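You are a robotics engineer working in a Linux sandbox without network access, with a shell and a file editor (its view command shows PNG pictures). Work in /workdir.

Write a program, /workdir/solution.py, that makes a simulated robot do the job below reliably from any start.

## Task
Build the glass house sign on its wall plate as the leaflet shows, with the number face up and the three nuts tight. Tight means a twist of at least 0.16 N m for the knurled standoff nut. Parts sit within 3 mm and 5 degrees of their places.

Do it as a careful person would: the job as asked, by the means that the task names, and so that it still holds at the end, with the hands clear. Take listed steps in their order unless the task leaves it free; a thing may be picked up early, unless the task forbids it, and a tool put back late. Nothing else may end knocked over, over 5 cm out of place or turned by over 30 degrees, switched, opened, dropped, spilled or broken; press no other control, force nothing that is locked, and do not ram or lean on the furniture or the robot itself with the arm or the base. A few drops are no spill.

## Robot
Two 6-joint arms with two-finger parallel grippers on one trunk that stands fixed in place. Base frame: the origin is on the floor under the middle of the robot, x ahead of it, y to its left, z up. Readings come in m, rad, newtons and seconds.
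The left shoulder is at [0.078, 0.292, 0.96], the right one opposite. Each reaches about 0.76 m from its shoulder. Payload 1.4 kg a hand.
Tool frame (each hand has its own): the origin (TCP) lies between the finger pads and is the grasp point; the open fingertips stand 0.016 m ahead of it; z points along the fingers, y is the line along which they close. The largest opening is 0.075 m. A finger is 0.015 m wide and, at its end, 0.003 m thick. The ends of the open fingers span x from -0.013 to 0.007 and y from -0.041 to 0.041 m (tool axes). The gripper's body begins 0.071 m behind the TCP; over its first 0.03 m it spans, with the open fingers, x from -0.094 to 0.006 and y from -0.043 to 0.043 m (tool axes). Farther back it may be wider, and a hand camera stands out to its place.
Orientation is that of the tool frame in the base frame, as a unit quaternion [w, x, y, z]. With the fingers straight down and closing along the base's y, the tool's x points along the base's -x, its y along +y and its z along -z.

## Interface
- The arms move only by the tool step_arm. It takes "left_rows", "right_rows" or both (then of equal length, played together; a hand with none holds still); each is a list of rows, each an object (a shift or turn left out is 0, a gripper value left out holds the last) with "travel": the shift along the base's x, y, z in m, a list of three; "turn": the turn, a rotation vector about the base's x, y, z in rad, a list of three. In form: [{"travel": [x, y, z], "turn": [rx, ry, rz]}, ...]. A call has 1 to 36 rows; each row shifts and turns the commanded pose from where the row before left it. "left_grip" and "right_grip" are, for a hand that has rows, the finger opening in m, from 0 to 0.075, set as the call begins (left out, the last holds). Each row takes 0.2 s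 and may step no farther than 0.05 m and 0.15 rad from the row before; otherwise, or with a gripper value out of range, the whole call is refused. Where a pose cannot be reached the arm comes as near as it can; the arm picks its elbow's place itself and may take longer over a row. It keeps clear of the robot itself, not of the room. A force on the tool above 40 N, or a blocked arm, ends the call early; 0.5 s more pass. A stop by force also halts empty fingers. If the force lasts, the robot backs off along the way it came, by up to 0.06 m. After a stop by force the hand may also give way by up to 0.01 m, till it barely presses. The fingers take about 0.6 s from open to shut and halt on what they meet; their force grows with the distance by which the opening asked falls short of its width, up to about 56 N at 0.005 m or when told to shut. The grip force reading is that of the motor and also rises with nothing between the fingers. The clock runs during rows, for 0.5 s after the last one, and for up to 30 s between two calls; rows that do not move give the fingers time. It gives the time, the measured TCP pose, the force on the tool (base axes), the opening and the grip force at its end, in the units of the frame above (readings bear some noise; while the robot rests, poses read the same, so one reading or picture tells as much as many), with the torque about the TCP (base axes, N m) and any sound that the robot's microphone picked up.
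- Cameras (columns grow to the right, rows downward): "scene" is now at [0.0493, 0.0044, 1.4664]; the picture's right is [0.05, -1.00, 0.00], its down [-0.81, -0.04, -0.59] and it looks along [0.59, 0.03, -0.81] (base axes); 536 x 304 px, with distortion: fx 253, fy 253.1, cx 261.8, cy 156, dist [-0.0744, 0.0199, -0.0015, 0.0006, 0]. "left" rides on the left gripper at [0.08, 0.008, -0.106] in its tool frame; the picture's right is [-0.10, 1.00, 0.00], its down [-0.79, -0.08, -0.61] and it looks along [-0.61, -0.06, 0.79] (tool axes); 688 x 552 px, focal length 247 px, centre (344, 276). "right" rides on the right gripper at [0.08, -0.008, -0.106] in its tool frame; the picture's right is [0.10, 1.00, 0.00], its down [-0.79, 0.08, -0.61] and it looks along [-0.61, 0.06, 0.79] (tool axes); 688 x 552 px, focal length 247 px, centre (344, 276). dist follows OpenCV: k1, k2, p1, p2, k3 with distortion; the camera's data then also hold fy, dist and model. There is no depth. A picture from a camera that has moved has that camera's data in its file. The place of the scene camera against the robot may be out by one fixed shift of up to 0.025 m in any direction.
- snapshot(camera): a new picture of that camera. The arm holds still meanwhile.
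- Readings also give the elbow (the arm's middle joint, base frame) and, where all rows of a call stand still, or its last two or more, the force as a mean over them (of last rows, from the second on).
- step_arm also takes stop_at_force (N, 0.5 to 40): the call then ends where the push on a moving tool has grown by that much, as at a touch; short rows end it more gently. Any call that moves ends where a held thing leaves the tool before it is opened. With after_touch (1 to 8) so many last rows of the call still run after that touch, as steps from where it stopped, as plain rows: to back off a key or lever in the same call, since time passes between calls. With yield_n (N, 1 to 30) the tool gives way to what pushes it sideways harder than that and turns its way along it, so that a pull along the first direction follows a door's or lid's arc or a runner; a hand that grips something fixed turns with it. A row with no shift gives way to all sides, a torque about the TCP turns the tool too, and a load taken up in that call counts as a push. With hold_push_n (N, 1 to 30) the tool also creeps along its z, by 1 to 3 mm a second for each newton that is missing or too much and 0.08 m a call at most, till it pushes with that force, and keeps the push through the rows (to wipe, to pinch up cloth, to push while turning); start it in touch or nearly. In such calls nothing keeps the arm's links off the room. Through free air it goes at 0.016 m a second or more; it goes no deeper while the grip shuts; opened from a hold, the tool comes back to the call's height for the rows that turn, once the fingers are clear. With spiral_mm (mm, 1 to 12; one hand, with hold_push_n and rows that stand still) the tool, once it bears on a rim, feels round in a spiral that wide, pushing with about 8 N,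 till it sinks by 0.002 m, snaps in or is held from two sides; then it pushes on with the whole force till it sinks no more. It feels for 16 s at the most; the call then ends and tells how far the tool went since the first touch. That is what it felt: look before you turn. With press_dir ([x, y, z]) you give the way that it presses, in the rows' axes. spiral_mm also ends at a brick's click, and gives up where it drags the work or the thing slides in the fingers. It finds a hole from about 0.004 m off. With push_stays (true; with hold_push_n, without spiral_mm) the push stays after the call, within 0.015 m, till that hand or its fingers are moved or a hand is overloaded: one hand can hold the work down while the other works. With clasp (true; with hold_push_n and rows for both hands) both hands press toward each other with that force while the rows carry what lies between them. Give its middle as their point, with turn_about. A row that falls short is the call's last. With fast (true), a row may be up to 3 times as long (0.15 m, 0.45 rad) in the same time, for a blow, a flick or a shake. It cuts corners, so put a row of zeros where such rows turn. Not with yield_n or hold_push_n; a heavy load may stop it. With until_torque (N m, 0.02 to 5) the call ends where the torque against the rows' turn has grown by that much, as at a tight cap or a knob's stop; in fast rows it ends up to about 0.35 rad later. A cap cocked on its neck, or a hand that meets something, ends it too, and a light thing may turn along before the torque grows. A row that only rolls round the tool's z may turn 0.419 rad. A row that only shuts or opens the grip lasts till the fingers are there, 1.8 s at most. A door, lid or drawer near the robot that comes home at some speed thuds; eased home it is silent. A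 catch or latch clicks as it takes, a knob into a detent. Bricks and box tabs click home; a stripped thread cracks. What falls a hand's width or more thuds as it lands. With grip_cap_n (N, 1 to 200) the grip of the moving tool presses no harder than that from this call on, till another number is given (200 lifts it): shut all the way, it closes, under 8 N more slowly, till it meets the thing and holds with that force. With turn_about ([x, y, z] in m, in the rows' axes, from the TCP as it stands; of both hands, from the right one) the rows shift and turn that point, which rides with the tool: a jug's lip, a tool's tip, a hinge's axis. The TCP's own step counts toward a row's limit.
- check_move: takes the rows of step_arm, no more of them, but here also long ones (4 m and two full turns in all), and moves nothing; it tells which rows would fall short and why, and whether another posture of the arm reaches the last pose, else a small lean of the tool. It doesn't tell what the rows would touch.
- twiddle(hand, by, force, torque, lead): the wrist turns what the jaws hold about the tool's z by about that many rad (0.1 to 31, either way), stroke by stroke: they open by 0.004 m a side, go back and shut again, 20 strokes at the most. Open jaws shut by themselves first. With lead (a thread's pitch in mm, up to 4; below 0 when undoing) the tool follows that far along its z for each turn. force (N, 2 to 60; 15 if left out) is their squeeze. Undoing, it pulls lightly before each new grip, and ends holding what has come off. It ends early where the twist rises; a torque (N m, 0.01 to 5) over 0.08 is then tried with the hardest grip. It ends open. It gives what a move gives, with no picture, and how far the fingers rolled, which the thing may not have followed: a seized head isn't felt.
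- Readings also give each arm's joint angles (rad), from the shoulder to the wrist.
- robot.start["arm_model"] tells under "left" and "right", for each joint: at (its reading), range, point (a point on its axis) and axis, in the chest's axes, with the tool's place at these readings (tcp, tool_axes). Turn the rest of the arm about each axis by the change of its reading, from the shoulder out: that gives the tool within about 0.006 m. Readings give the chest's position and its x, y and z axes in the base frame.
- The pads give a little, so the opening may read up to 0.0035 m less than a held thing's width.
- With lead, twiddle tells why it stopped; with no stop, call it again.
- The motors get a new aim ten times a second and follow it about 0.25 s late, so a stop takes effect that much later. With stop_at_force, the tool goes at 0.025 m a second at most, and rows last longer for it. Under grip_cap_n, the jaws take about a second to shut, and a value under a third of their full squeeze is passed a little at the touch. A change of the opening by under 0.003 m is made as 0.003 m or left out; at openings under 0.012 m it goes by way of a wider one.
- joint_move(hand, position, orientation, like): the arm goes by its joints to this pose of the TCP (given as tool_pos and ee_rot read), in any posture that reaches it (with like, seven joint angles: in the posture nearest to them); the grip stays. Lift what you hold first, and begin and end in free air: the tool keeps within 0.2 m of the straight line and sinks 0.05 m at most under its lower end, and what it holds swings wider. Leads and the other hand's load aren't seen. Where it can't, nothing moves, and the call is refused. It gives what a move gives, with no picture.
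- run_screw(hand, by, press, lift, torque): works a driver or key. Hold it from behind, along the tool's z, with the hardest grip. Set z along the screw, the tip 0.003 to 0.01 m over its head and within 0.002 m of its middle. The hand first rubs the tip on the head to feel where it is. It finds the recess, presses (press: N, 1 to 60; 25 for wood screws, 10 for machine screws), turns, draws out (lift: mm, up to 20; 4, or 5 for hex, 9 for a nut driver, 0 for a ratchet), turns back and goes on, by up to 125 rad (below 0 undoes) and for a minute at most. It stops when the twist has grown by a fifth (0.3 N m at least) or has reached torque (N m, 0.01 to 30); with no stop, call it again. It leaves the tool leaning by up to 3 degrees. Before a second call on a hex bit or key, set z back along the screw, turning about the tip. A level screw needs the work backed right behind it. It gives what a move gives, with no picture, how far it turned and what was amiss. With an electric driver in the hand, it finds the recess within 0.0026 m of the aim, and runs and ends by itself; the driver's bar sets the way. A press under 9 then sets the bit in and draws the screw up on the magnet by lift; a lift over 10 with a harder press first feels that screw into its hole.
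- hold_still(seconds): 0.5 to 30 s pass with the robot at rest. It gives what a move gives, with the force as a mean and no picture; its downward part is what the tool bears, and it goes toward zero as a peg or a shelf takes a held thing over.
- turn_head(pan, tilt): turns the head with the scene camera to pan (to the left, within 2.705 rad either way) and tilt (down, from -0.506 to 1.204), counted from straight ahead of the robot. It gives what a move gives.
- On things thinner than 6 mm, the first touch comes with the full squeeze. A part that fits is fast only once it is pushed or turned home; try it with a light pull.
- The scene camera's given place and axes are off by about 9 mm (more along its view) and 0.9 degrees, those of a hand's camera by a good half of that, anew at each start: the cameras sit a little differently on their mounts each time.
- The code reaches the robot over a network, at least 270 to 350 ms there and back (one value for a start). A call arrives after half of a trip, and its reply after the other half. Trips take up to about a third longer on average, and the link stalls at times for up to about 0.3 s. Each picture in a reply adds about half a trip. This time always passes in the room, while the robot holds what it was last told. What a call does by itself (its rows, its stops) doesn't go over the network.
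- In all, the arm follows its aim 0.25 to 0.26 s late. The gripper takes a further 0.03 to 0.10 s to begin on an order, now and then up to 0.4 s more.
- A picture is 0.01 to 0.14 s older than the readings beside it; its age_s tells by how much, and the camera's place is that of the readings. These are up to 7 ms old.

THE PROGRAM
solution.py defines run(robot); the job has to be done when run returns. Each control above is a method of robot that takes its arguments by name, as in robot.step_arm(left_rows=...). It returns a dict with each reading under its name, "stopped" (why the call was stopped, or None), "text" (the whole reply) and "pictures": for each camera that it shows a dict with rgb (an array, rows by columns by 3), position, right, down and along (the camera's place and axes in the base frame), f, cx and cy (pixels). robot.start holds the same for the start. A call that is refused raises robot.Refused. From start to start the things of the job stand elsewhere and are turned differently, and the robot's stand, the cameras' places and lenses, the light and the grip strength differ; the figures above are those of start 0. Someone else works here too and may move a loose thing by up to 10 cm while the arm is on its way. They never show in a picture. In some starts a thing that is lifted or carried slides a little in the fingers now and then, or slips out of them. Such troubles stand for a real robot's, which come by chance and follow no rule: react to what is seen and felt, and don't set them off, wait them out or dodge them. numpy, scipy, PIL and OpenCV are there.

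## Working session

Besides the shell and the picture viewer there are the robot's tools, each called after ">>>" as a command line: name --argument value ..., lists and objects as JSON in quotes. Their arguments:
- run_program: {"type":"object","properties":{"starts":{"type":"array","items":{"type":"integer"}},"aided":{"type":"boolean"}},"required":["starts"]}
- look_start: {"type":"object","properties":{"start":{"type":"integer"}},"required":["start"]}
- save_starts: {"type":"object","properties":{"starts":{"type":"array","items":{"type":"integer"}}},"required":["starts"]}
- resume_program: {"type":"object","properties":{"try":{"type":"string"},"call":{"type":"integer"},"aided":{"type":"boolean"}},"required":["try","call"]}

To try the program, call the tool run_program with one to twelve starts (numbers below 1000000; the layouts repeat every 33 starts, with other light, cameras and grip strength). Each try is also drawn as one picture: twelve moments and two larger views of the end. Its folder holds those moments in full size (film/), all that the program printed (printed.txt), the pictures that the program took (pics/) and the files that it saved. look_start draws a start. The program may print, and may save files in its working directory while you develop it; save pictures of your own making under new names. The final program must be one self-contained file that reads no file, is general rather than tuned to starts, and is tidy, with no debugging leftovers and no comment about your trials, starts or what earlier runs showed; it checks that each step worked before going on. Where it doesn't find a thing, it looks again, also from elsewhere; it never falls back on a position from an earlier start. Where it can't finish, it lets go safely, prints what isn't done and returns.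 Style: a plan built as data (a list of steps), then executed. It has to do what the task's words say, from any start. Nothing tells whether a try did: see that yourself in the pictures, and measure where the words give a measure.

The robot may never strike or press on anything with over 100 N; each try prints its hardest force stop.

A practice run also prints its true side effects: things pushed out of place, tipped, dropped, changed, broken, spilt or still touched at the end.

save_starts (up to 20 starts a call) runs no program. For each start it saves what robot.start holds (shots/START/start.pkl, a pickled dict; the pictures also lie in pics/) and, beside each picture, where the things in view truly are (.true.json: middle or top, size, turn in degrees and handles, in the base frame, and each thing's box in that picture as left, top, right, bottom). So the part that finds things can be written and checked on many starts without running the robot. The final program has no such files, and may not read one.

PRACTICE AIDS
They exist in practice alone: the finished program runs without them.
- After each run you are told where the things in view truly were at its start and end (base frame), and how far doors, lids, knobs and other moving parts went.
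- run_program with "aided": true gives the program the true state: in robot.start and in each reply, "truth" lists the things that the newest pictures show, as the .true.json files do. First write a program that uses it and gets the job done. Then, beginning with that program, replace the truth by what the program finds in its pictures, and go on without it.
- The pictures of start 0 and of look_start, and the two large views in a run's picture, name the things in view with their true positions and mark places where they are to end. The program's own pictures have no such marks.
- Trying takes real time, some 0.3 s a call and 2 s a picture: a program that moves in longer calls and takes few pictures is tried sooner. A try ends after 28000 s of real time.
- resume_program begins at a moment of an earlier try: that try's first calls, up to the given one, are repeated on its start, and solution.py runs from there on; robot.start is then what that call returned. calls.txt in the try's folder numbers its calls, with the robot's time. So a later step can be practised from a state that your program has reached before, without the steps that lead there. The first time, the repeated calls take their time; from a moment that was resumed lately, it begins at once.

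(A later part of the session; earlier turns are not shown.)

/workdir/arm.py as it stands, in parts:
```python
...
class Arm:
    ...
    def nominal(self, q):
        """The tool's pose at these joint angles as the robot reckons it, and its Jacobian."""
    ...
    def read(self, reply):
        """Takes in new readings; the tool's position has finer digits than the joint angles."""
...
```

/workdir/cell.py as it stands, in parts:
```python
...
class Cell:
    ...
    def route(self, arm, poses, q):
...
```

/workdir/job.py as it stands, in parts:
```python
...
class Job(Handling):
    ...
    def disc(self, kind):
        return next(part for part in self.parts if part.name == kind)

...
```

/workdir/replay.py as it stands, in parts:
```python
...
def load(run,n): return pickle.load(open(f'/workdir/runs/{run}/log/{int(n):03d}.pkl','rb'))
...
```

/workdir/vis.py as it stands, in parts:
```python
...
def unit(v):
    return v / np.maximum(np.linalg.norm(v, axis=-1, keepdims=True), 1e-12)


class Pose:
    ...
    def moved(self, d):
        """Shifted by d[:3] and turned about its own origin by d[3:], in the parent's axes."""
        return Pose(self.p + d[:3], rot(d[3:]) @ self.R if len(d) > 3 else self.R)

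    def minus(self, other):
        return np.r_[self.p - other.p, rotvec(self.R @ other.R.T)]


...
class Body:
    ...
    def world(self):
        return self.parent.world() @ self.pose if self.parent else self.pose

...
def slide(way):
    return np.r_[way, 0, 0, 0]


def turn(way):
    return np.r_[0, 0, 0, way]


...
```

```bash
cd /workdir && ls runs/020_start4 runs/020_start4/film; grep -n "5[2-4][0-9]\.[0-9] s" runs/020_start4/calls.txt; export OMP_NUM_THREADS=1; python replay.py 020_start4 2 1 0 f 0 103 104; python - <<'E'
import pickle
for n in (102,103,104):
    e=pickle.load(open(f'runs/020_start4/log/{n}.pkl','rb')); r=e['reply']
    print({k:v for k,v in r.items() if k.startswith('left') or k=='time'})
E
```

```text
runs/020_start4:
calls.txt
ck_00.pkl
ck_01.pkl
ck_02.pkl
ck_03.pkl
ck_04.pkl
ck_05.pkl
ck_06.pkl
ck_07.pkl
ck_08.pkl
ck_09.pkl
ck_10.pkl
ck_11.pkl
ck_12.pkl
ck_13.pkl
ck_t1.pkl
ck_t2.pkl
dev.txt
film
film.png
log
pics
printed.txt
solution.py

runs/020_start4/film:
00_0s.png
01_29s.png
02_59s.png
03_86s.png
04_116s.png
05_145s.png
06_193s.png
07_241s.png
08_301s.png
09_372s.png
10_485s.png
11_576s.png
338:338 521.3 s step_arm
339:339 521.7 s snapshot
340:340 524.1 s step_arm
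341:341 524.4 s snapshot
342:342 526.0 s step_arm
343:343 528.4 s step_arm
344:344 536.6 s step_arm
345:345 540.1 s step_arm
346:346 541.8 s step_arm
347:347 542.9 s step_arm
348:348 544.2 s step_arm
349:349 545.5 s step_arm
350:350 546.6 s step_arm
351:351 547.7 s step_arm
352:352 548.8 s step_arm
{'time': 521.3, 'left_tool_pos': [0.5802, 0.0471, 0.8806], 'left_ee_rot': [-0.352, 0.307, -0.613, 0.637], 'left_force': [-2.5, 0.6, 2.5], 'left_wrist_torque': [0.02, 0.08, 0.05], 'left_opening': 0.0172, 'left_gripper_force': 0.0, 'left_joint angles': [0.291, 1.026, 0.0, 1.92, -1.438, 1.262, 1.548], 'left_elbow': [0.2952, 0.2289, 1.097], "left joints allow a turn about the tool's z of": [3.491, -0.349]}
{'time': 524.1, 'left_tool_pos': [0.5747, -0.0115, 0.8832], 'left_ee_rot': [-0.348, 0.305, -0.613, 0.641], 'left_force': [-2.0, 1.9, 1.4], 'left_wrist_torque': [-0.05, -0.05, -0.03], 'left_opening': 0.0172, 'left_gripper_force': 0.0, 'left_joint angles': [0.419, 1.049, 0.0, 1.838, -1.379, 1.379, 1.548], 'left_elbow': [0.2869, 0.1989, 1.0919], "left joints allow a turn about the tool's z of": [3.491, -0.349]}
{'time': 556.7, 'left_tool_pos': [0.5683, -0.0053, 1.0393], 'left_ee_rot': [0.394, 0.27, 0.873, -0.103], 'left_force': [-8.8, 5.0, -5.1], 'left_wrist_torque': [-0.06, -0.07, 0.04], 'left_opening': 0.0749, 'left_gripper_force': 0.2, 'left_joint angles': [0.541, 0.782, 0.0, 0.686, 0.834, 1.56, -0.052], 'left_elbow': [0.236, 0.1938, 1.147], "left joints allow a turn about the tool's z of": [1.92, -2.094]}
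```

View /workdir/tmp/a.png

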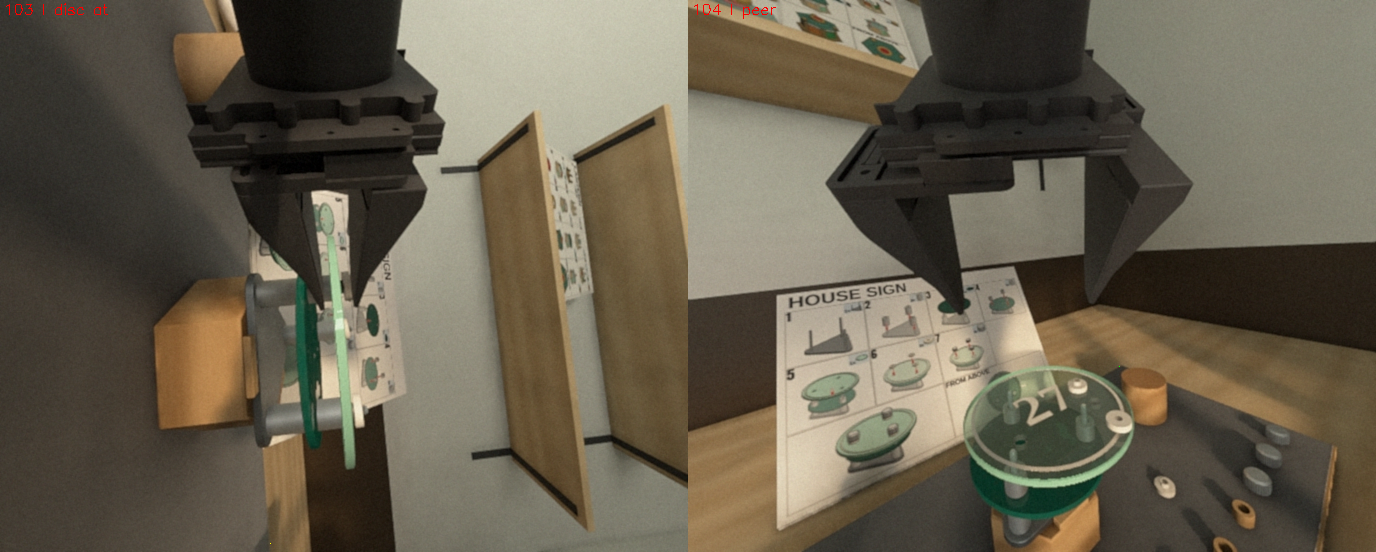

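```bash
cd /workdir && export OMP_NUM_THREADS=1; python - <<'E'
import pickle
from job import *
c,st=pickle.load(open('runs/020_start4/ck_13.pkl','rb'))
e=pickle.load(open('runs/020_start4/log/103.pkl','rb'))
for a in c.arms: a.read(e['reply']); a.aim=a.q.copy()
arm=c.arms[0]; disc=c.disc('clear')
print(arm.limits.T, arm.q)
middle, grasp = disc.world(), disc.world().inv() @ arm.tool.pose
moves = [slide(X), slide(Y), turn(15 * Z), slide(unit(X + Y)), slide(unit(X - Y))]
poses=[middle.moved(way * 0.002 * move) @ grasp for move in moves for way in (1, -1, 0)]
aims=arm.aims(c.route(arm,poses,arm.now()),0.002)
p0=arm.nominal(arm.aim)[0]
print(len(aims))
for i,a in enumerate(aims): print(i+1-36*(i>35),fmt(arm.nominal(a)[0].minus(p0)),end='; ')
E
grep -h "heard" runs/020_*/dev.txt | cut -c1-140
```

```text
[[-2.5811 -1.5339  0.0369 -1.5339  0.0369 -2.0575]
 [ 3.0174  2.0575  3.0523  1.5339  3.1047  2.0575]] [ 0.4194  1.0482  1.8396 -1.3799  1.3782  1.5482]
63
1 [1.3 0.1 -1.3 ; 0.1 0.1 -0.0]; 2 [2.7 0.2 -2.6 ; 0.1 0.3 -0.1]; 3 [1.3 -0.5 -1.6 ; 0.1 0.2 -0.1]; 4 [-0.1 -1.1 -0.5 ; 0.0 0.1 -0.1]; 5 [-1.6 -1.8 0.5 ; -0.0 -0.1 -0.2]; 6 [-3.0 -2.4 1.6 ; -0.1 -0.2 -0.2]; 7 [-4.4 -3.1 2.6 ; -0.1 -0.3 -0.2]; 8 [-3.2 -2.3 1.3 ; -0.1 -0.1 -0.2]; 9 [-1.9 -1.5 -0.0 ; -0.0 0.0 -0.1]; 10 [-0.6 -0.6 -1.3 ; 0.1 0.1 -0.1]; 11 [0.6 0.2 -2.7 ; 0.1 0.3 -0.1]; 12 [0.3 1.2 -1.4 ; 0.1 0.1 -0.1]; 13 [-0.0 2.3 -0.1 ; 0.0 -0.0 -0.1]; 14 [-0.4 3.3 1.1 ; -0.0 -0.1 -0.1]; 15 [-0.5 1.5 0.4 ; -0.0 -0.1 -0.1]; 16 [-0.7 -0.2 -0.4 ; 0.0 0.0 -0.1]; 17 [-0.9 -2.0 -1.1 ; 0.0 0.1 -0.1]; 18 [-1.1 -3.8 -1.9 ; 0.1 0.2 -0.2]; 19 [-1.2 -5.6 -2.6 ; 0.1 0.3 -0.2]; 20 [-1.0 -3.8 -1.7 ; 0.1 0.2 -0.2]; 21 [-0.8 -2.1 -0.7 ; 0.0 0.1 -0.1]; 22 [-0.6 -0.4 0.2 ; -0.0 -0.0 -0.1]; 23 [-0.3 1.3 1.2 ; -0.1 -0.1 -0.1]; 24 [-1.1 -0.3 1.6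 ; -0.1 -0.2 0.3]; 25 [-2.0 -1.8 2.0 ; -0.2 -0.2 0.7]; 26 [-2.8 -3.4 2.4 ; -0.2 -0.2 1.1]; 27 [-3.7 -4.9 2.8 ; -0.3 -0.2 1.5]; 28 [-2.6 -3.7 1.9 ; -0.2 -0.1 1.0]; 29 [-1.6 -2.5 0.9 ; -0.1 -0.1 0.4]; 30 [-0.6 -1.3 0.0 ; -0.0 0.0 -0.1]; 31 [0.4 -0.0 -0.9 ; 0.1 0.1 -0.7]; 32 [1.4 1.3 -1.9 ; 0.2 0.1 -1.2]; 33 [2.3 2.6 -2.8 ; 0.2 0.2 -1.8]; 34 [1.4 1.5 -1.7 ; 0.2 0.1 -1.5]; 35 [0.5 0.3 -0.6 ; 0.1 0.0 -1.1]; 36 [-0.4 -0.9 0.5 ; 0.0 -0.1 -0.8]; 1 [-1.4 -2.0 1.6 ; -0.0 -0.2 -0.5]; 2 [-2.3 -3.1 2.6 ; -0.1 -0.3 -0.2]; 3 [-1.1 -1.8 1.8 ; -0.1 -0.2 -0.2]; 4 [0.1 -0.5 0.9 ; -0.0 -0.1 -0.1]; 5 [1.3 0.8 -0.0 ; 0.0 0.0 -0.1]; 6 [2.5 2.1 -0.9 ; 0.1 0.1 -0.1]; 7 [1.3 0.8 -0.2 ; 0.0 0.0 -0.1]; 8 [0.0 -0.6 0.5 ; -0.0 -0.0 -0.1]; 9 [-1.3 -1.9 1.2 ; -0.1 -0.1 -0.1]; 10 [-2.5 -3.2 1.9 ; -0.1 -0.2 -0.2]; 11 [-3.8 -4.5 2.6 ; -0.1 -0.3 -0.2]; 12 [-2.6 -3.2 1.8 ; -0.1 -0.2 -0.2]; 13 [-1.4 -1.9 0.9 ; -0.0 -0.1 -0.1]; 14 [-0.1 -0.6 -0.0 ; 0.0 0.0 -0.1]; 15 [1.1 0.7 -0.9 ; 0.1 0.1 -0.1]; 16 [1.0 -0.9 -1.5 ; 0.1 0.2 -0.1]; 17 [0.8 -2.5 -2.0 ; 0.1 0.2 -0.1]; 18 [0.7 -4.1 -2.6 ; 0.1 0.3 -0.2]; 19 [0.2 -2.7 -1.6 ; 0.1 0.2 -0.2]; 20 [-0.2 -1.4 -0.5 ; 0.0 0.1 -0.1]; 21 [-0.7 -0.0 0.5 ; -0.0 -0.1 -0.1]; 22 [-1.2 1.3 1.6 ; -0.1 -0.2 -0.1]; 23 [-1.7 2.7 2.6 ; -0.1 -0.3 -0.1]; 24 [-1.5 1.3 1.3 ; -0.1 -0.1 -0.1]; 25 [-1.2 -0.0 -0.0 ; 0.0 -0.0 -0.1]; 26 [-1.0 -1.4 -1.3 ; 0.1 0.1 -0.1]; 27 [-0.8 -2.7 -2.6 ; 0.1 0.3 -0.2];    !! 98.3 ['heard: thud', 'stopped in row 7 (left hand): the held thing left the tool; the commanded pose is now the measured one']
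   !! 540.1 ['heard: thud', 'stopped in row 14 (left hand): the force on the tool passed its limit at 40 N (the readings are from after the 
```

```bash
cd /workdir && awk '/^## 15/,0' runs/020_start6/dev.txt | grep -v "settle\|    is\|^stroke \|^look#[0-9]* nut\|torque grew" | cut -c1-200 | head -90
```

```text
## 15 nut tight on stud 1
plan nut 0 left 45 -46 -18 0.1205
look#97 hover | nut [0.2 -0.0 0.0 ; 0.0 0.0 0.0] 0.94 | left [2.2 0.2 -2.0 ; 0.3 -0.2 -0.3] 0.75
look#98 grasp | nut [-0.2 -0.2 -0.0 ; 0.0 0.0 -0.0] 0.83 | left [0.4 1.2 0.5 ; 0.1 0.0 0.3] 0.62
  grasp miss [0.1 -1.2 -0.1] true [-131 -207    7] y-1 t0 opening 0.022 9.2
  watch right 85 0.25 0 55
   !! 518.6 ['stopped in row 5 (left hand): the held thing left the tool; the commanded pose is now the measured one']
TROUBLE nut tight on stud 1 the nut has slipped out of the fingers 518.6
=== t1: calls 355 sim 518.6 real 1922 cpu 88 move 1444 pic 378/173
   !! 524.0 ["right hand out of reach, approached as far as the arm can: row 6 (row 6: the arm can't take that pose from this posture; short by 0.043 m and 0.052 rad)"]
TROUBLE nut tight on stud 1 a hand was stopped on its way 524.0
=== t2: calls 358 sim 524.0 real 1930 cpu 88 move 1452 pic 378/173
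look#99 out | left [0.1 -0.8 0.5 ; -0.3 -0.4 0.0] 0.83 | right [-4.2 6.0 3.1 ; 0.6 -0.0 -0.7] 0.82
  guess [-126.1 -201.7 6.2] None 100 0.97 [0. 0. 1.]
look#100 peer | right [-1.6 0.6 1.2 ; 0.3 -0.3 -0.5] 0.70
look#101 peer | left [0.0 -0.2 -2.5 ; 0.2 -0.4 -0.1] 0.77
  confirm long 77 0.46 short 138 0.65 bush 72 0.50 nut 211 0.95 [-126.1 -200.7 6.2] [0. 0. 1.]
  found true [-126 -201    7] y-23 t0
plan nut 0 left 45 -45 -18 0.1205
look#102 hover | nut [1.7 -1.8 0.0 ; 0.0 0.0 -0.0] 0.97 | left [-0.3 0.1 -1.8 ; 0.1 0.0 -0.1] 0.75
look#103 grasp | nut [-0.1 0.0 -0.0 ; 0.0 0.0 0.0] 0.86 | left [0.6 1.3 -0.2 ; -0.1 -0.1 0.4] 0.70
  grasp miss [1.2 -0.5 1.8] true [-126 -202    8] y-23 t0 opening 0.0223 10.1
  watch right 85 0.25 0 55
  moved nut [2.0 0.0 -4.0 ; -0.0 4.0 0.0]
look#104 over | nut [1.1 -0.2 -3.1 ; -0.4 3.4 0.5] 0.85/0.82 | left [0.3 2.1 0.1 ; -0.1 -0.2 0.3] 0.71 | right [-0.2 -0.3 -0.7 ; -0.0 -0.1 0.1] 0.77
look#105 aim | nut [-0.2 -0.1 -0.1 ; 0.1 -0.7 -0.1] 0.83/0.87 | left [-0.5 -1.2 -0.2 ; 0.1 0.1 -0.2] 0.62 | right [0.1 0.0 0.2 ; 0.0 -0.0 -0.0] 0.78
  aim [1.1 -0.7 124.8] true [ 52  -1 132] y5 t3
  down [0.3 -0.5 120.7] 
look#106 fed | nut [0.3 -0.1 -0.2 ; -0.1 0.8 0.1] 0.72/0.91 | left [-0.3 -0.0 0.3 ; 0.0 0.0 -0.0] 0.59 | right [-0.1 0.1 -0.0 ; 0.0 0.0 0.0] 0.78
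  fed [-0.5 -0.5 120.9] true [ 50   0 128] y6 t0
look#107 done | nut [-0.0 0.2 0.5 ; 0.0 0.0 0.0] 0.83/1.00 | left [-0.5 0.3 -0.4 ; 0.2 0.1 -0.0] 0.70 | right [0.1 0.1 0.2 ; 0.0 -0.0 -0.0] 0.79
  done [-0.0 0.2 121.0] 0.91 true [ 50   0 128] y-13 t0 true [13  0 87] y-90 t0 [0.7 -0.2 0.3 ; -0.0 0.1 -0.6]
strokes left 55 17 -53
  trials 0.26 0.25 0.23 0.11 0.27 0.25 0.15 0.13
  trials 0.27 0.27 0.26 0.18 0.20 0.30 0.16 0.25
unreachable [0.6129 0.1116 0.8951] [0.4601 1.0385 0.8393 0.549  2.2257 0.5545]
TROUBLE nut tight on stud 1 the left hand can't reach [0.61 0.11 0.9 ] 729.8
=== t3: calls 428 sim 729.8 real 3058 cpu 109 move 2499 pic 438/193
strokes left 55 12 -53
  trials 0.25 0.20 0.24 0.32 0.25 0.27 0.20 0.28
  trials 0.35 0.35 0.29 0.12 0.26 0.20 0.18 0.12
firm 4 nut -60 est 114.8 0.13 twist 0.02 41.8 true [ 51   0 124] y-107 t0 true [13  0 87] y-90 t0
  trials 0.42 0.42 0.23 0.28 0.29 0.23 0.22 0.21
firm 5 nut -58 est 114.7 0.13 twist 0.02 42.4 true [ 51   0 124] y-165 t0 true [13  0 87] y-90 t0
  trials 0.49 0.49 0.28 0.18 0.33 0.24 0.18 0.18
firm 6 nut -59 est 114.6 0.05 twist -0.06 41.4 true [ 51   0 124] y136 t0 true [13  0 87] y-90 t0
  trials 0.50 0.50 0.30 0.16 0.33 0.24 0.17 0.22
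firm 7 nut -58 est 114.5 0.08 twist -0.03 42.4 true [ 51  -1 124] y78 t0 true [13  0 87] y-91 t0
  trials 0.35 0.31 0.27 0.23 0.26 0.52
firm 8 nut -56 est 114.5 0.09 twist -0.02 41.5 true [ 51  -1 123] y22 t0 true [13  0 87] y-91 t0
  trials 0.29 0.28 0.23 0.17 0.46 0.23 0.20 0.22
firm 9 nut -59 est 114.5 0.13 twist 0.02 41.2 true [ 51   0 123] y-37 t0 true [13  0 87] y-90 t0
firm 10 nut -57 est 114.4 0.07 twist -0.04 41.6 true [ 51  -1 123] y-94 t0 true [13  0 87] y-91 t0
  trials 0.38 0.38 0.25 0.13 0.36 0.26 0.20 0.18
firm 11 nut -58 est 114.9 0.15 twist 0.04 41.0 true [ 51  -1 123] y-152 t0 true [13  0 87] y-91 t0
  trials 0.45 0.40 0.25 0.26 0.28 0.20 0.20 0.23
firm 12 nut -57 est 115.6 0.11 twist 0.00 42.6 true [ 51  -1 123] y151 t0 true [13  0 87] y-91 t0
  trials 0.41 0.41 0.22 0.26 0.29 0.20 0.22 0.25
firm 13 nut -56 est 115.6 0.12 twist 0.01 41.3 true [ 51  -1 123] y95 t0 true [13  0 87] y-91 t0
  trials 0.32 0.27 0.31 0.15 0.27 0.28 0.21 0.23
firm 14 nut -58 est 115.6 0.16 twist 0.05 41.7 true [ 51  -1 122] y37 t0 true [13  0 87] y-91 t0
  trials 0.27 0.29 0.24 0.17 0.45 0.25 0.23 0.25
firm 15 nut -44 est 115.4 0.23 twist 0.12 53.1 true [ 50  -1 122] y-7 t0 true [13  0 87] y-91 t0
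  trials 0.47 0.47 0.20 0.15 0.29 0.23 0.20 0.24
firm 16 nut -4 est 114.8 0.22 twist 0.11 52.8 true [ 50  -1 122] y-11 t0 true [12 -1 87] y-91 t0
  trials 0.49 0.49 0.29 0.13 0.48 0.31 0.43 0.25
firm 17 nut -5 est 114.9 0.32 twist 0.21 52.6 true [ 50  -1 122] y-16 t0 true [13  0 87] y-92 t0
  trials 0.46 0.46 0.28 0.24 0.29 0.29 0.40 0.22
firm 18 nut -9 est 114.8 0.44 twist 0.33 53.3 true [ 50  -1 122] y-25 t0 true [13  0 87] y-92 t0
=== 15: calls 511 sim 949.8 real 4390 cpu 148 move 3769 pic 462/210
## 16 nut tight on stud 2
plan nut 1 right 60 23 43 0.1205
  moved nut [2.0 0.0 -0.0 ; 0.0 0.0 -0.0]
look#131 hover | nut [3.2 1.2 0.0 ; -0.0 0.0 -0.0] 0.88 | right [-3.1 2.4 2.0 ; -0.1 0.0 -0.2] 0.73
look#132 grasp | nut [-0.1 0.3 0.0 ; -0.0 0.0 0.0] 0.18 | right [0.4 -1.8 0.2 ; 0.0 -0.0 -0.2] 0.62
  grasp miss [-0.6 0.1 0.1] true [-131 -256    8] y-1 t0 opening 0.022 14.6
  watch left 85 0.25 0 65
look#133 over | nut [-0.7 0.0 -0.8 ; -0.0 0.3 0.0] 0.64/0.65 | left [-1.6 -1.3 0.1 ; 0.1 -0.0 -0.0] 0.72 | right [1.7 -0.4 -1.6 ; -0.4 -0.1 0.3] 0.52
  moved nut [2.0 -0.0 -2.0 ; 0.0 0.0 0.0]
look#134 aim | nut [1.2 0.3 -2.4 ; -1.0 -1.6 1.8] 0.84/0.95 | left [-0.0 0.0 -0.0 ; 0.0 -0.0 0.0] 0.72 | right [0.6 -0.8 -0.4 ; -0.0 0.1 -0.1] 0.65
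  aim [-2.9 -2.3 128.0] true [-27  41 135] y18 t0
look#135 aim | nut [0.1 0.1 -0.2 ; -0.2 -0.3 0.3] 0.81/0.82 | left [0.0 0.0 -0.0 ; -0.0 -0.0 0.0] 0.72 | right [0.4 -0.2 1.4 ; 0.1 -0.0 -0.1] 0.67
  aim [-0.7 -0.1 126.5] true [-24  44 134] y19 t1
  down [-0.3 0.2 122.4] 
  down [-0.1 -0.1 122.3] 
  down [-0.1 0.1 122.3] 
  down [0.0 0.2 122.1] 
look#136 aim | nut [0.4 0.1 0.0 ; -0.2 -1.1 0.3] 0.86/0.91 | left [0.1 0.3 0.0 ; 0.0 -0.0 0.1] 0.74 | right [0.4 -0.3 -1.6 ; -0.1 0.0 0.1] 0.61
  aim [0.1 -0.1 122.9] true [-25  44 130] y19 t0
  down [0.7 -0.8 121.0] 
```

```bash
cd /workdir && export OMP_NUM_THREADS=1; awk '/^## 16/,0' runs/020_start6/dev.txt | grep -v "settle\|^stroke \|^look#[0-9]* nut\|torque grew" | cut -c1-200 | sed -n '22,75p'; grep "^look#1[01][0-9] nut" runs/020_start6/dev.txt | cut -c1-130; python replay.py 020_start6 2 1 0 f 1 108 110
```

```text
  fed [0.0 0.0 121.0] true [-25  44 128] y19 t1
look#138 done | nut [-0.1 -0.0 -0.4 ; 0.0 -0.0 -0.0] 0.34/0.26 | left [0.0 0.1 -0.1 ; 0.0 0.0 0.0] 0.70 | right [0.9 -0.9 0.1 ; -0.1 -0.1 0.0] 0.62
  done [-0.1 -0.0 120.1] 0.30 true [ 11  70 117] y-100 t180 true [12  0 87] y-90 t0 [0.2 0.6 0.3 ; 0.0 0.1 0.4]
strokes left 45 24 -56
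TROUBLE nut tight on stud 2 the nut is not where it should be 997.0
    is nut [ 50   0 122] y -24.0 t 0
    is nut [ 11  70 117] y -100.0 t 180
    is nut [-130 -310    7] y 0.0 t 0
=== t4: calls 544 sim 997.0 real 4640 cpu 155 move 3970 pic 506/225
look#140 out | left [0.1 0.4 0.3 ; -0.1 -0.1 0.1] 0.80 | right [-1.2 -0.4 -0.9 ; -0.1 0.2 -0.1] 0.82
  guess [2.1 73.5 121.3] None 26 0.55 [0. 1. 0.]
look#141 peer | left [-0.7 -0.0 0.9 ; -0.1 -0.2 0.2] 0.85
  confirm long -9 0.25 short 20 0.39 bush 37 0.47 nut 21 0.43 [3.1 70.5 121.3] [-0.5  -0.87  0.  ]
  guess [2.0 72.9 121.3] None 21 0.47 [-0. -1.  0.]
  guess [73.2 -40.0 117.3] None 14 0.61 [0. 0. 1.]
look#142 peer | left [-0.2 -0.3 -0.2 ; -0.0 0.0 -0.1] 0.82
  confirm long 1 0.30 short -8 0.24 bush -15 0.20 nut -0 0.30 [70.2 -40.0 117.3] [0. 0. 1.]
look#143 out | left [0.6 0.7 1.0 ; -0.1 -0.1 0.3] 0.88 | right [-2.9 1.6 1.1 ; 0.3 -0.1 -0.1] 0.84
  guess [10.7 70.4 117.4] None 66 0.58 [ 0. -0. -1.]
look#144 peer | left [-0.5 -1.3 0.1 ; -0.1 0.0 -0.1] 0.85
  confirm long 27 0.36 short 93 0.56 bush 54 0.45 nut 103 0.58 [9.7 70.4 117.4] [ 0. -0. -1.]
  found true [ 11  70 117] y-100 t180
plan shift left take -12 50 0.0426 put -38 100 [-129.5 88.7 21.2] [ 0.38  0.93 -0.03]
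  moved nut [-9.1 10.9 0.0 ; 0.0 0.0 -0.0]
look#145 hover | nut [-8.3 10.5 0.0 ; -0.0 -0.0 4.0] 0.51 | left [-0.4 -0.5 -0.0 ; -0.1 0.0 -0.1] 0.80
look#146 grasp | nut [-0.0 0.0 -0.0 ; 0.0 -0.0 0.1] 0.29 | left [0.2 1.4 0.7 ; -0.0 0.0 0.2] 0.73
  grasp miss [-0.5 -0.2 -1.2] true [ 30  73 117] y-115 t180 opening 0.0 40.8
TROUBLE nut tight on stud 2 the fingers have missed the nut 1042.0
    is nut [ 50   0 122] y -24.0 t 0
    is nut [ 30  73 117] y -115.0 t 180
    is nut [-130 -310    7] y 0.0 t 0
=== t5: calls 562 sim 1042.0 real 4737 cpu 170 move 4039 pic 519/234
look#147 out | left [-0.5 -0.5 -0.1 ; 0.1 -0.0 -0.1] 0.83 | right [-0.5 -0.2 -0.0 ; -0.0 -0.0 0.1] 0.88
  guess [143.6 448.8 -8.7] None 55 0.65 [-0. -1.  0.]
look#148 peer | left [-0.3 -1.4 -1.7 ; -0.5 0.1 0.1] 1.00
  confirm long 44 0.46 short 30 0.44 bush 24 0.41 nut 63 0.58 [138.7 444.8 -8.7] [-0. -1.  0.]
  found true [ 30  73 117] y-115 t180
TROUBLE nut tight on stud 2 no hand can take the nut from where it is 1053.1
=== t6: calls 568 sim 1053.1 real 4762 cpu 174 move 4056 pic 523/237
TROUBLE nut tight on stud 2 no hand can take the nut from where it is 1053.1
=== t7: calls 568 sim 1053.1 real 4763 cpu 175 move 4056 pic 523/237
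look#108 nut | nut [-0.1 -0.4 -0.2 ; 0.0 0.0 -0.0] 0.79 | left [-0.7 -1.9 0.2 ; -0.1 0.1 -0.2] 0.63
look#109 nut | nut [-0.0 0.0 -0.2 ; -0.0 -0.0 0.0] 0.88 | left [-0.5 -0.7 0.2 ; -0.1 0.1 -0.2] 0.53
look#110 nut | nut [-0.0 -0.0 0.1 ; -0.0 -0.0 0.0] 0.93 | left [-0.1 -0.4 -0.2 ; -0.0 -0.1 0.1] 0.53
look#111 nut | nut [-0.0 -0.1 -0.2 ; 0.0 -0.0 -0.0] 0.85 | left [0.2 0.6 0.1 ; -0.0 0.0 -0.0] 0.51
look#112 nut | nut [0.0 0.2 -0.1 ; -0.0 0.0 0.0] 0.88 | left [3.9 -0.5 -0.6 ; -0.5 0.4 -6.0] 0.27
look#113 nut | nut [0.0 -0.0 -0.8 ; 0.0 -0.0 -0.0] 0.66 | left [-5.6 -2.0 2.2 ; -0.4 -0.9 5.2] 0.30
look#114 nut | nut [-0.2 -0.3 1.0 ; 0.0 0.0 -0.0] 0.81 | left [-0.4 -1.1 0.2 ; 0.0 0.0 -0.3] 0.61
look#115 nut | nut [-0.0 0.1 -0.9 ; 0.0 -0.0 0.0] 0.76 | left [-4.3 -3.8 1.1 ; 0.0 -0.8 0.9] 0.32
look#116 nut | nut [-0.0 0.0 -1.3 ; -0.0 0.0 0.0] 0.78 | left [0.8 2.6 -1.9 ; 0.4 0.6 3.1] 0.41
look#117 nut | nut [0.0 -0.3 -0.1 ; -0.0 0.0 0.0] 0.76 | left [0.1 0.4 1.4 ; -0.0 -0.1 0.6] 0.42
look#118 nut | nut [0.0 -0.1 -0.1 ; -0.0 0.0 0.0] 0.82 | left [0.3 1.0 0.1 ; 0.2 0.1 0.5] 0.52
look#119 nut | nut [0.0 -0.0 -0.2 ; -0.0 0.0 0.0] 0.80 | left [0.0 -0.0 0.1 ; -0.2 -0.0 0.2] 0.50
```

View /workdir/tmp/a.png

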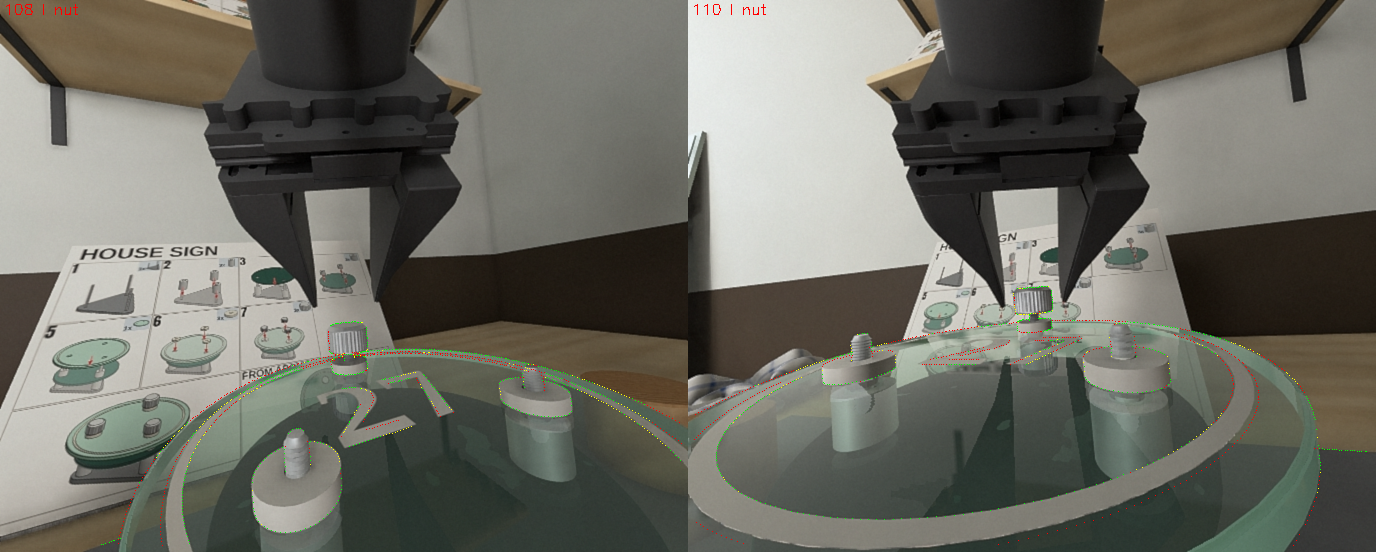

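```bash
cd /workdir && export OMP_NUM_THREADS=1; awk '/^## 15/,0' runs/020_start8/dev.txt | grep -v "settle\|    is\|^stroke \|^look#[0-9]* nut\|torque grew" | cut -c1-200 | sed -n '2,2p;10,28p'; echo; grep -h "^plan" runs/020_start{0,4,6,8,28,31}/dev.txt | awk '{printf "%s %s %s %s %s/%s | ", $2,$3,substr($4,1,1),$5,$6,$7} /nut 2/{print ""}'; echo; grep "firm" runs/020_start28/dev.txt | cut -c1-95; python replay.py 020_start3 2 1 0 f 1 53; cp tmp/a.png tmp/b.png;  python replay.py 020_start7 2 1 0 f 1 28; python -c "
import cv2,numpy as np
a,b=cv2.imread('tmp/a.png')[:,:688],cv2.imread('tmp/b.png')[:,:688]; cv2.imwrite('tmp/a.png',np.hstack([b,a]))"
```

```text
plan nut 0 right 57 18 30 0.1205
look#104 over | nut [-1.4 0.2 -0.3 ; -0.9 -1.7 1.3] 0.87/0.98 | left [-0.5 1.1 0.4 ; 0.1 0.0 -0.0] 0.72 | right [-0.9 1.4 0.4 ; 0.3 0.1 0.7] 0.42
  trials 0.40 0.41 0.42 0.40 0.35 0.40 0.41 0.41
look#105 aim | nut [0.2 -0.1 -0.3 ; -0.3 -0.3 0.4] 0.84/1.00 | left [-0.0 0.1 0.0 ; 0.0 0.0 0.0] 0.72 | right [0.8 -0.1 -0.1 ; -0.1 0.1 -0.0] 0.41
  aim [-1.1 2.7 127.4] true [ 48   3 135] y11 t2
  trials 0.39 0.39 0.42 0.40 0.36 0.39 0.42 0.42
look#106 aim | nut [-0.2 -0.1 -0.0 ; -0.2 -0.5 0.2] 0.86/0.98 | left [0.0 -0.1 0.0 ; 0.0 -0.0 -0.0] 0.73 | right [-0.3 0.6 0.8 ; -0.0 -0.0 -0.0] 0.43
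  aim [-1.9 1.2 123.7] true [ 47   1 131] y11 t3
  trials 0.43 0.43 0.43 0.43 0.43 0.42 0.43 0.43
look#107 aim | nut [0.0 -0.1 -0.0 ; -0.1 0.0 0.1] 0.82/1.00 | left [0.0 -0.2 0.2 ; -0.0 -0.0 -0.0] 0.72 | right [0.1 -0.3 -0.4 ; 0.0 0.1 -0.1] 0.44
  aim [-1.3 0.3 123.8] true [ 48   0 131] y11 t3
  down [0.0 0.5 121.4] 
  down [0.2 0.5 121.1] 
  trials 0.40 0.42 0.31 0.40 0.26 0.41 0.41 0.41
look#108 fed | nut [0.2 -0.0 0.4 ; -0.1 -0.1 0.2] 0.70/1.00 | left [-0.1 -0.0 -0.0 ; 0.0 0.0 -0.0] 0.74 | right [0.0 -0.3 0.5 ; -0.0 0.0 -0.1] 0.42
  fed [0.3 -0.2 121.2] true [ 50   1 128] y7 t0
unreachable [0.6515 0.0453 0.9014] [0.6254 1.3326 0.2457 0.6614 1.9747 0.2717]
TROUBLE nut tight on stud 1 the right hand can't reach [0.65 0.05 0.9 ] 594.8
=== t1: calls 375 sim 594.8 real 2601 cpu 105 move 1993 pic 494/188
look#109 out | left [0.7 -1.0 0.7 ; -0.2 -0.2 0.0] 0.77 | right [-0.6 2.0 1.4 ; 0.1 -0.2 -0.5] 0.76

long 0 l 54 -15/-39 | long 1 l 45 -8/-28 | long 2 l 45 0/-35 | short 0 l 54 -33/-29 | short 1 l 45 -28/-28 | short 2 l 45 -22/-35 | bush 0 r 54 31/26 | bush 1 r 45 25/33 | bush 2 r 45 19/26 | nut 0 r 54 12/26 | nut 1 r 45 4/33 | nut 2 r 45 -3/26 | 
long 0 r 57 45/20 | long 1 l 45 -14/-31 | long 2 l 57 -8/-37 | short 0 r 57 32/20 | short 1 l 45 -31/-31 | short 1 r 45 27/27 | short 2 r 45 41/19 | bush 0 r 57 22/20 | bush 1 r 45 16/26 | bush 2 r 45 10/19 | long 0 l 50 4/-18 | long 1 l 45 11/-16 | long 2 l 45 18/-25 | short 0 l 45 -19/-18 | short 1 l 45 -12/-16 | short 2 l 45 -4/-25 | bush 0 l 45 -31/-18 | bush 1 l 45 -37/-16 | bush 2 r 45 35/38 | nut 0 l 45 -46/-18 | nut 0 l 45 -45/-18 | nut 1 r 60 23/43 | shift left t -12 50/0.0426 | long 0 l 50 -6/-23 | long 1 l 45 1/-22 | long 2 l 45 8/-30 | short 0 l 50 -26/-23 | short 1 l 45 -20/-22 | short 2 l 45 -13/-30 | bush 0 l 50 -36/-23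 | bush 1 r 50 30/36 | bush 2 r 45 25/30 | nut 0 r 57 18/30 | long 0 l 62 -12/-26 | long 1 l 45 -5/-25 | long 2 l 50 1/-32 | short 0 l 60 -30/-26 | short 1 l 45 -24/-25 | short 2 l 50 -18/-32 | bush 0 l 60 -39/-26 | bush 1 r 54 25/32 | bush 2 r 45 19/25 | nut 0 l 60 -49/-26 | nut 1 r 54 6/32 | nut 2 r 45 -1/26 | 
long 0 l 57 4/-16 | long 1 l 45 10/-13 | long 2 l 45 17/-22 | short 0 l 57 -16/-16 | short 1 l 45 -9/-13 | short 2 l 45 -3/-22 | bush 0 l 57 -27/-16 | bush 1 l 45 -32/-14 | bush 2 l 45 -36/-22 | nut 0 l 57 -40/-16 | nut 1 l 45 -44/-13 | nut 2 r 54 14/35 | 

firm 60 nut -22 est 115.8 0.04 twist -0.06 40.7 true [ 50   0 123] y59 t0 true [13  0 87] y-90 
firm 61 nut -23 est 116.0 0.08 twist -0.02 41.1 true [ 50   0 123] y36 t0 true [13  0 87] y-90 
firm 62 nut -23 est 116.3 0.08 twist -0.02 41.1 true [ 50   0 123] y13 t0 true [13  0 87] y-90 
firm 63 nut -20 est 116.2 0.0 twist -0.10 39.9 true [ 50   0 123] y-7 t0 true [13  0 87] y-90 t
firm 64 nut -24 est 116.2 0.13 twist 0.03 40.5 true [ 50   0 123] y-31 t0 true [13  0 87] y-90 
firm 65 nut -22 est 116.6 0.13 twist 0.03 40.9 true [ 51   0 123] y-53 t0 true [13  0 87] y-90 
firm 66 nut -22 est 116.6 0.11 twist 0.01 40.2 true [ 50   0 123] y-75 t0 true [13  0 87] y-90 
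firm 67 nut -23 est 116.5 0.09 twist -0.01 40.2 true [ 50   0 123] y-98 t0 true [13  0 87] y-90
firm 68 nut -22 est 116.3 0.05 twist -0.05 40.6 true [ 51   0 123] y-120 t0 true [13  0 87] y-9
firm 69 nut -23 est 116.3 0.09 twist -0.01 40.1 true [ 51   0 123] y-143 t0 true [13  0 87] y-9
firm 70 nut -22 est 116.5 0.13 twist 0.03 41.5 true [ 51   0 123] y-166 t0 true [13  0 87] y-90
firm 71 nut -20 est 116.3 0.07 twist -0.03 39.7 true [ 50   0 123] y174 t0 true [13  0 87] y-90
firm 72 nut -23 est 116.2 0.09 twist -0.01 41.0 true [ 51   0 123] y151 t0 true [13  0 87] y-90
firm 73 nut -22 est 116.0 0.13 twist 0.03 41.2 true [ 51   0 123] y129 t0 true [13  0 87] y-90 
firm 74 nut -23 est 116.4 0.06 twist -0.04 39.6 true [ 51   0 123] y106 t0 true [13  0 87] y-90
firm 75 nut -23 est 116.1 0.14 twist 0.04 41.1 true [ 51   0 123] y83 t0 true [13  0 87] y-90 t
firm 76 nut -22 est 116.0 0.08 twist -0.02 40.6 true [ 51   0 122] y61 t0 true [13  0 87] y-90 
firm 77 nut -23 est 116.0 0.18 twist 0.08 40.6 true [ 51   0 122] y38 t0 true [13  0 87] y-90 t
firm 78 nut -22 est 115.8 0.15 twist 0.05 41.1 true [ 51   0 122] y16 t0 true [13  0 87] y-90 t
firm 79 nut -19 est 115.9 0.23 twist 0.13 39.1 true [ 50  -1 122] y-3 t0 true [13  0 87] y-91 t
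firm 80 nut -1 est 115.7 0.17 twist 0.07 40.9 true [ 50  -1 122] y-4 t0 true [12  0 87] y-91 t0
firm 81 nut -1 est 115.5 0.19 twist 0.09 40.9 true [ 50  -1 122] y-5 t0 true [12  0 87] y-91 t0
firm 82 nut 0 est 115.8 0.22 twist 0.12 42.1 true [ 50  -1 122] y-5 t0 true [12  0 87] y-91 t0
firm 83 nut -10 est 115.7 0.34 twist 0.24 58.9 true [ 50  -1 122] y-15 t0 true [13  0 87] y-91 
firm 84 nut -5 est 115.9 0.41 twist 0.31 58.7 true [ 50  -1 122] y-20 t0 true [13  0 87] y-92 t
firm 27 nut -76 est 116.0 0.06 twist -0.03 38.9 true [-24  44 123] y125 t0 true [13  0 87] y-91
firm 28 nut -74 est 115.8 0.15 twist 0.06 40.4 true [-24  44 122] y51 t0 true [13  0 87] y-91 t
firm 29 nut -34 est 115.6 0.17 twist 0.08 40.6 true [-24  44 122] y17 t0 true [13  0 87] y-91 t
firm 30 nut -7 est 115.5 0.25 twist 0.16 40.4 true [-24  44 122] y10 t0 true [13  0 87] y-92 t0
firm 31 nut -2 est 115.6 0.35 twist 0.26 40.1 true [-24  44 122] y8 t0 true [13  0 87] y-92 t0
firm 25 nut -71 est 116.0 0.13 twist 0.02 39.9 true [-25 -44 123] y166 t0 true [13  0 87] y-90 
firm 26 nut -69 est 116.1 0.09 twist -0.02 39.0 true [-25 -44 123] y97 t0 true [13 -1 87] y-90 
firm 27 nut -70 est 115.8 0.11 twist 0.00 39.5 true [-25 -44 122] y27 t0 true [12 -1 87] y-90 t
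firm 28 nut -15 est 115.6 0.26 twist 0.15 40.1 true [-26 -43 122] y12 t0 true [13  0 87] y-92 t
firm 29 nut -3 est 115.5 0.26 twist 0.15 37.1 true [-26 -43 122] y9 t0 true [13  0 87] y-92 t0
firm 30 nut 3 est 115.7 0.19 twist 0.08 38.9 true [-24 -44 122] y12 t0 true [13  0 87] y-88 t0
firm 31 nut 0 est 115.8 0.06 twist -0.05 39.2 true [-24 -44 122] y12 t0 true [13  0 87] y-88 t0
firm 32 nut -5 est 115.7 0.18 twist 0.07 36.8 true [-26 -43 122] y7 t0 true [12  0 87] y-91 t0
firm 33 nut -3 est 115.8 0.31 twist 0.20 59.5 true [-26 -43 122] y4 t0 true [13  0 87] y-92 t0
firm 34 nut -6 est 115.8 0.36 twist 0.25 59.2 true [-26 -43 122] y-2 t0 true [13  0 87] y-92 t0
firm 35 nut -6 est 115.7 0.53 twist 0.42 58.9 true [-26 -43 122] y-8 t0 true [13  0 87] y-92 t0
```

View /workdir/tmp/a.png

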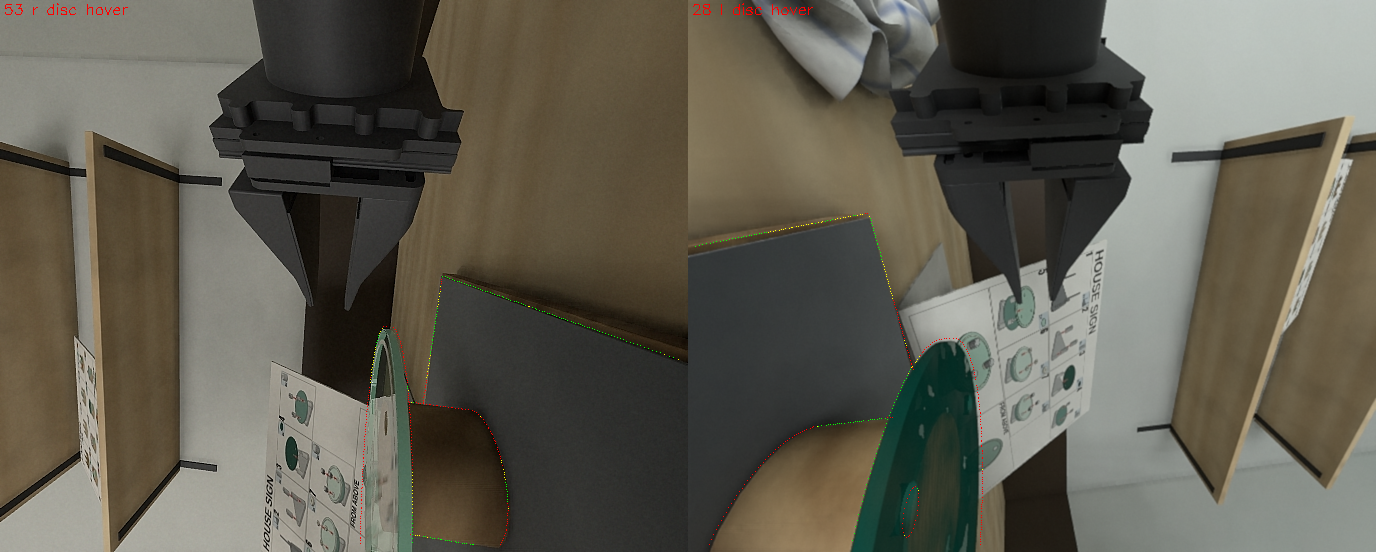

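```bash
cd /workdir && for s in 28 6 31; do echo == $s; awk '/^## 15/,/^## 16/' runs/020_start$s/dev.txt | grep "firm\|!!\|^strokes" | sed 's/.*stopped in row \([0-9]*\).*/   stop row \1/' | cut -c1-85 | tail -13; done; grep "^strokes" runs/020_start{28,31}/dev.txt
```

```text
== 28
firm 78 nut -22 est 115.8 0.15 twist 0.05 41.1 true [ 51   0 122] y16 t0 true [13  0 
   stop row 4
firm 79 nut -19 est 115.9 0.23 twist 0.13 39.1 true [ 50  -1 122] y-3 t0 true [13  0 
   stop row 3
firm 80 nut -1 est 115.7 0.17 twist 0.07 40.9 true [ 50  -1 122] y-4 t0 true [12  0 8
   stop row 2
firm 81 nut -1 est 115.5 0.19 twist 0.09 40.9 true [ 50  -1 122] y-5 t0 true [12  0 8
   stop row 2
firm 82 nut 0 est 115.8 0.22 twist 0.12 42.1 true [ 50  -1 122] y-5 t0 true [12  0 87
   stop row 2
firm 83 nut -10 est 115.7 0.34 twist 0.24 58.9 true [ 50  -1 122] y-15 t0 true [13  0
   stop row 2
firm 84 nut -5 est 115.9 0.41 twist 0.31 58.7 true [ 50  -1 122] y-20 t0 true [13  0 
== 6
firm 10 nut -57 est 114.4 0.07 twist -0.04 41.6 true [ 51  -1 123] y-94 t0 true [13  
firm 11 nut -58 est 114.9 0.15 twist 0.04 41.0 true [ 51  -1 123] y-152 t0 true [13  
firm 12 nut -57 est 115.6 0.11 twist 0.00 42.6 true [ 51  -1 123] y151 t0 true [13  0
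firm 13 nut -56 est 115.6 0.12 twist 0.01 41.3 true [ 51  -1 123] y95 t0 true [13  0 
firm 14 nut -58 est 115.6 0.16 twist 0.05 41.7 true [ 51  -1 122] y37 t0 true [13  0 
   stop row 8
firm 15 nut -44 est 115.4 0.23 twist 0.12 53.1 true [ 50  -1 122] y-7 t0 true [13  0 
   stop row 2
firm 16 nut -4 est 114.8 0.22 twist 0.11 52.8 true [ 50  -1 122] y-11 t0 true [12 -1 
   stop row 2
firm 17 nut -5 est 114.9 0.32 twist 0.21 52.6 true [ 50  -1 122] y-16 t0 true [13  0 
   stop row 2
firm 18 nut -9 est 114.8 0.44 twist 0.33 53.3 true [ 50  -1 122] y-25 t0 true [13  0 
== 31
firm 82 nut 1 est 115.1 0.15 twist 0.04 39.9 true [ 50   0 122] y5 t0 true [12  0 87]
   stop row 3
firm 83 nut 0 est 115.1 0.16 twist 0.05 51.9 true [ 50   0 122] y5 t0 true [12  0 87]
   stop row 3
firm 84 nut -1 est 114.9 0.17 twist 0.06 51.5 true [ 50  -1 122] y4 t0 true [12  0 87
   stop row 3
firm 85 nut -1 est 115.0 0.23 twist 0.12 52.2 true [ 50  -1 122] y3 t0 true [12  0 87
   stop row 2
firm 86 nut -3 est 115.1 0.26 twist 0.15 52.0 true [ 50  -1 122] y0 t0 true [12  0 87
   stop row 2
firm 87 nut -6 est 114.8 0.3 twist 0.19 52.2 true [ 50  -1 122] y-6 t0 true [12  0 87
   stop row 2
firm 88 nut -5 est 114.8 0.66 twist 0.55 51.8 true [ 50  -1 122] y-11 t0 true [12  0 
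runs/020_start28/dev.txt:strokes left 60 -16 -46
runs/020_start28/dev.txt:strokes left 55 15 -65
runs/020_start28/dev.txt:strokes right 55 66 -14
runs/020_start31/dev.txt:strokes left 60 -10 -40
runs/020_start31/dev.txt:strokes left 50 27 -53
runs/020_start31/dev.txt:strokes left 55 18 -62
runs/020_start31/dev.txt:strokes left 55 18 -62
```

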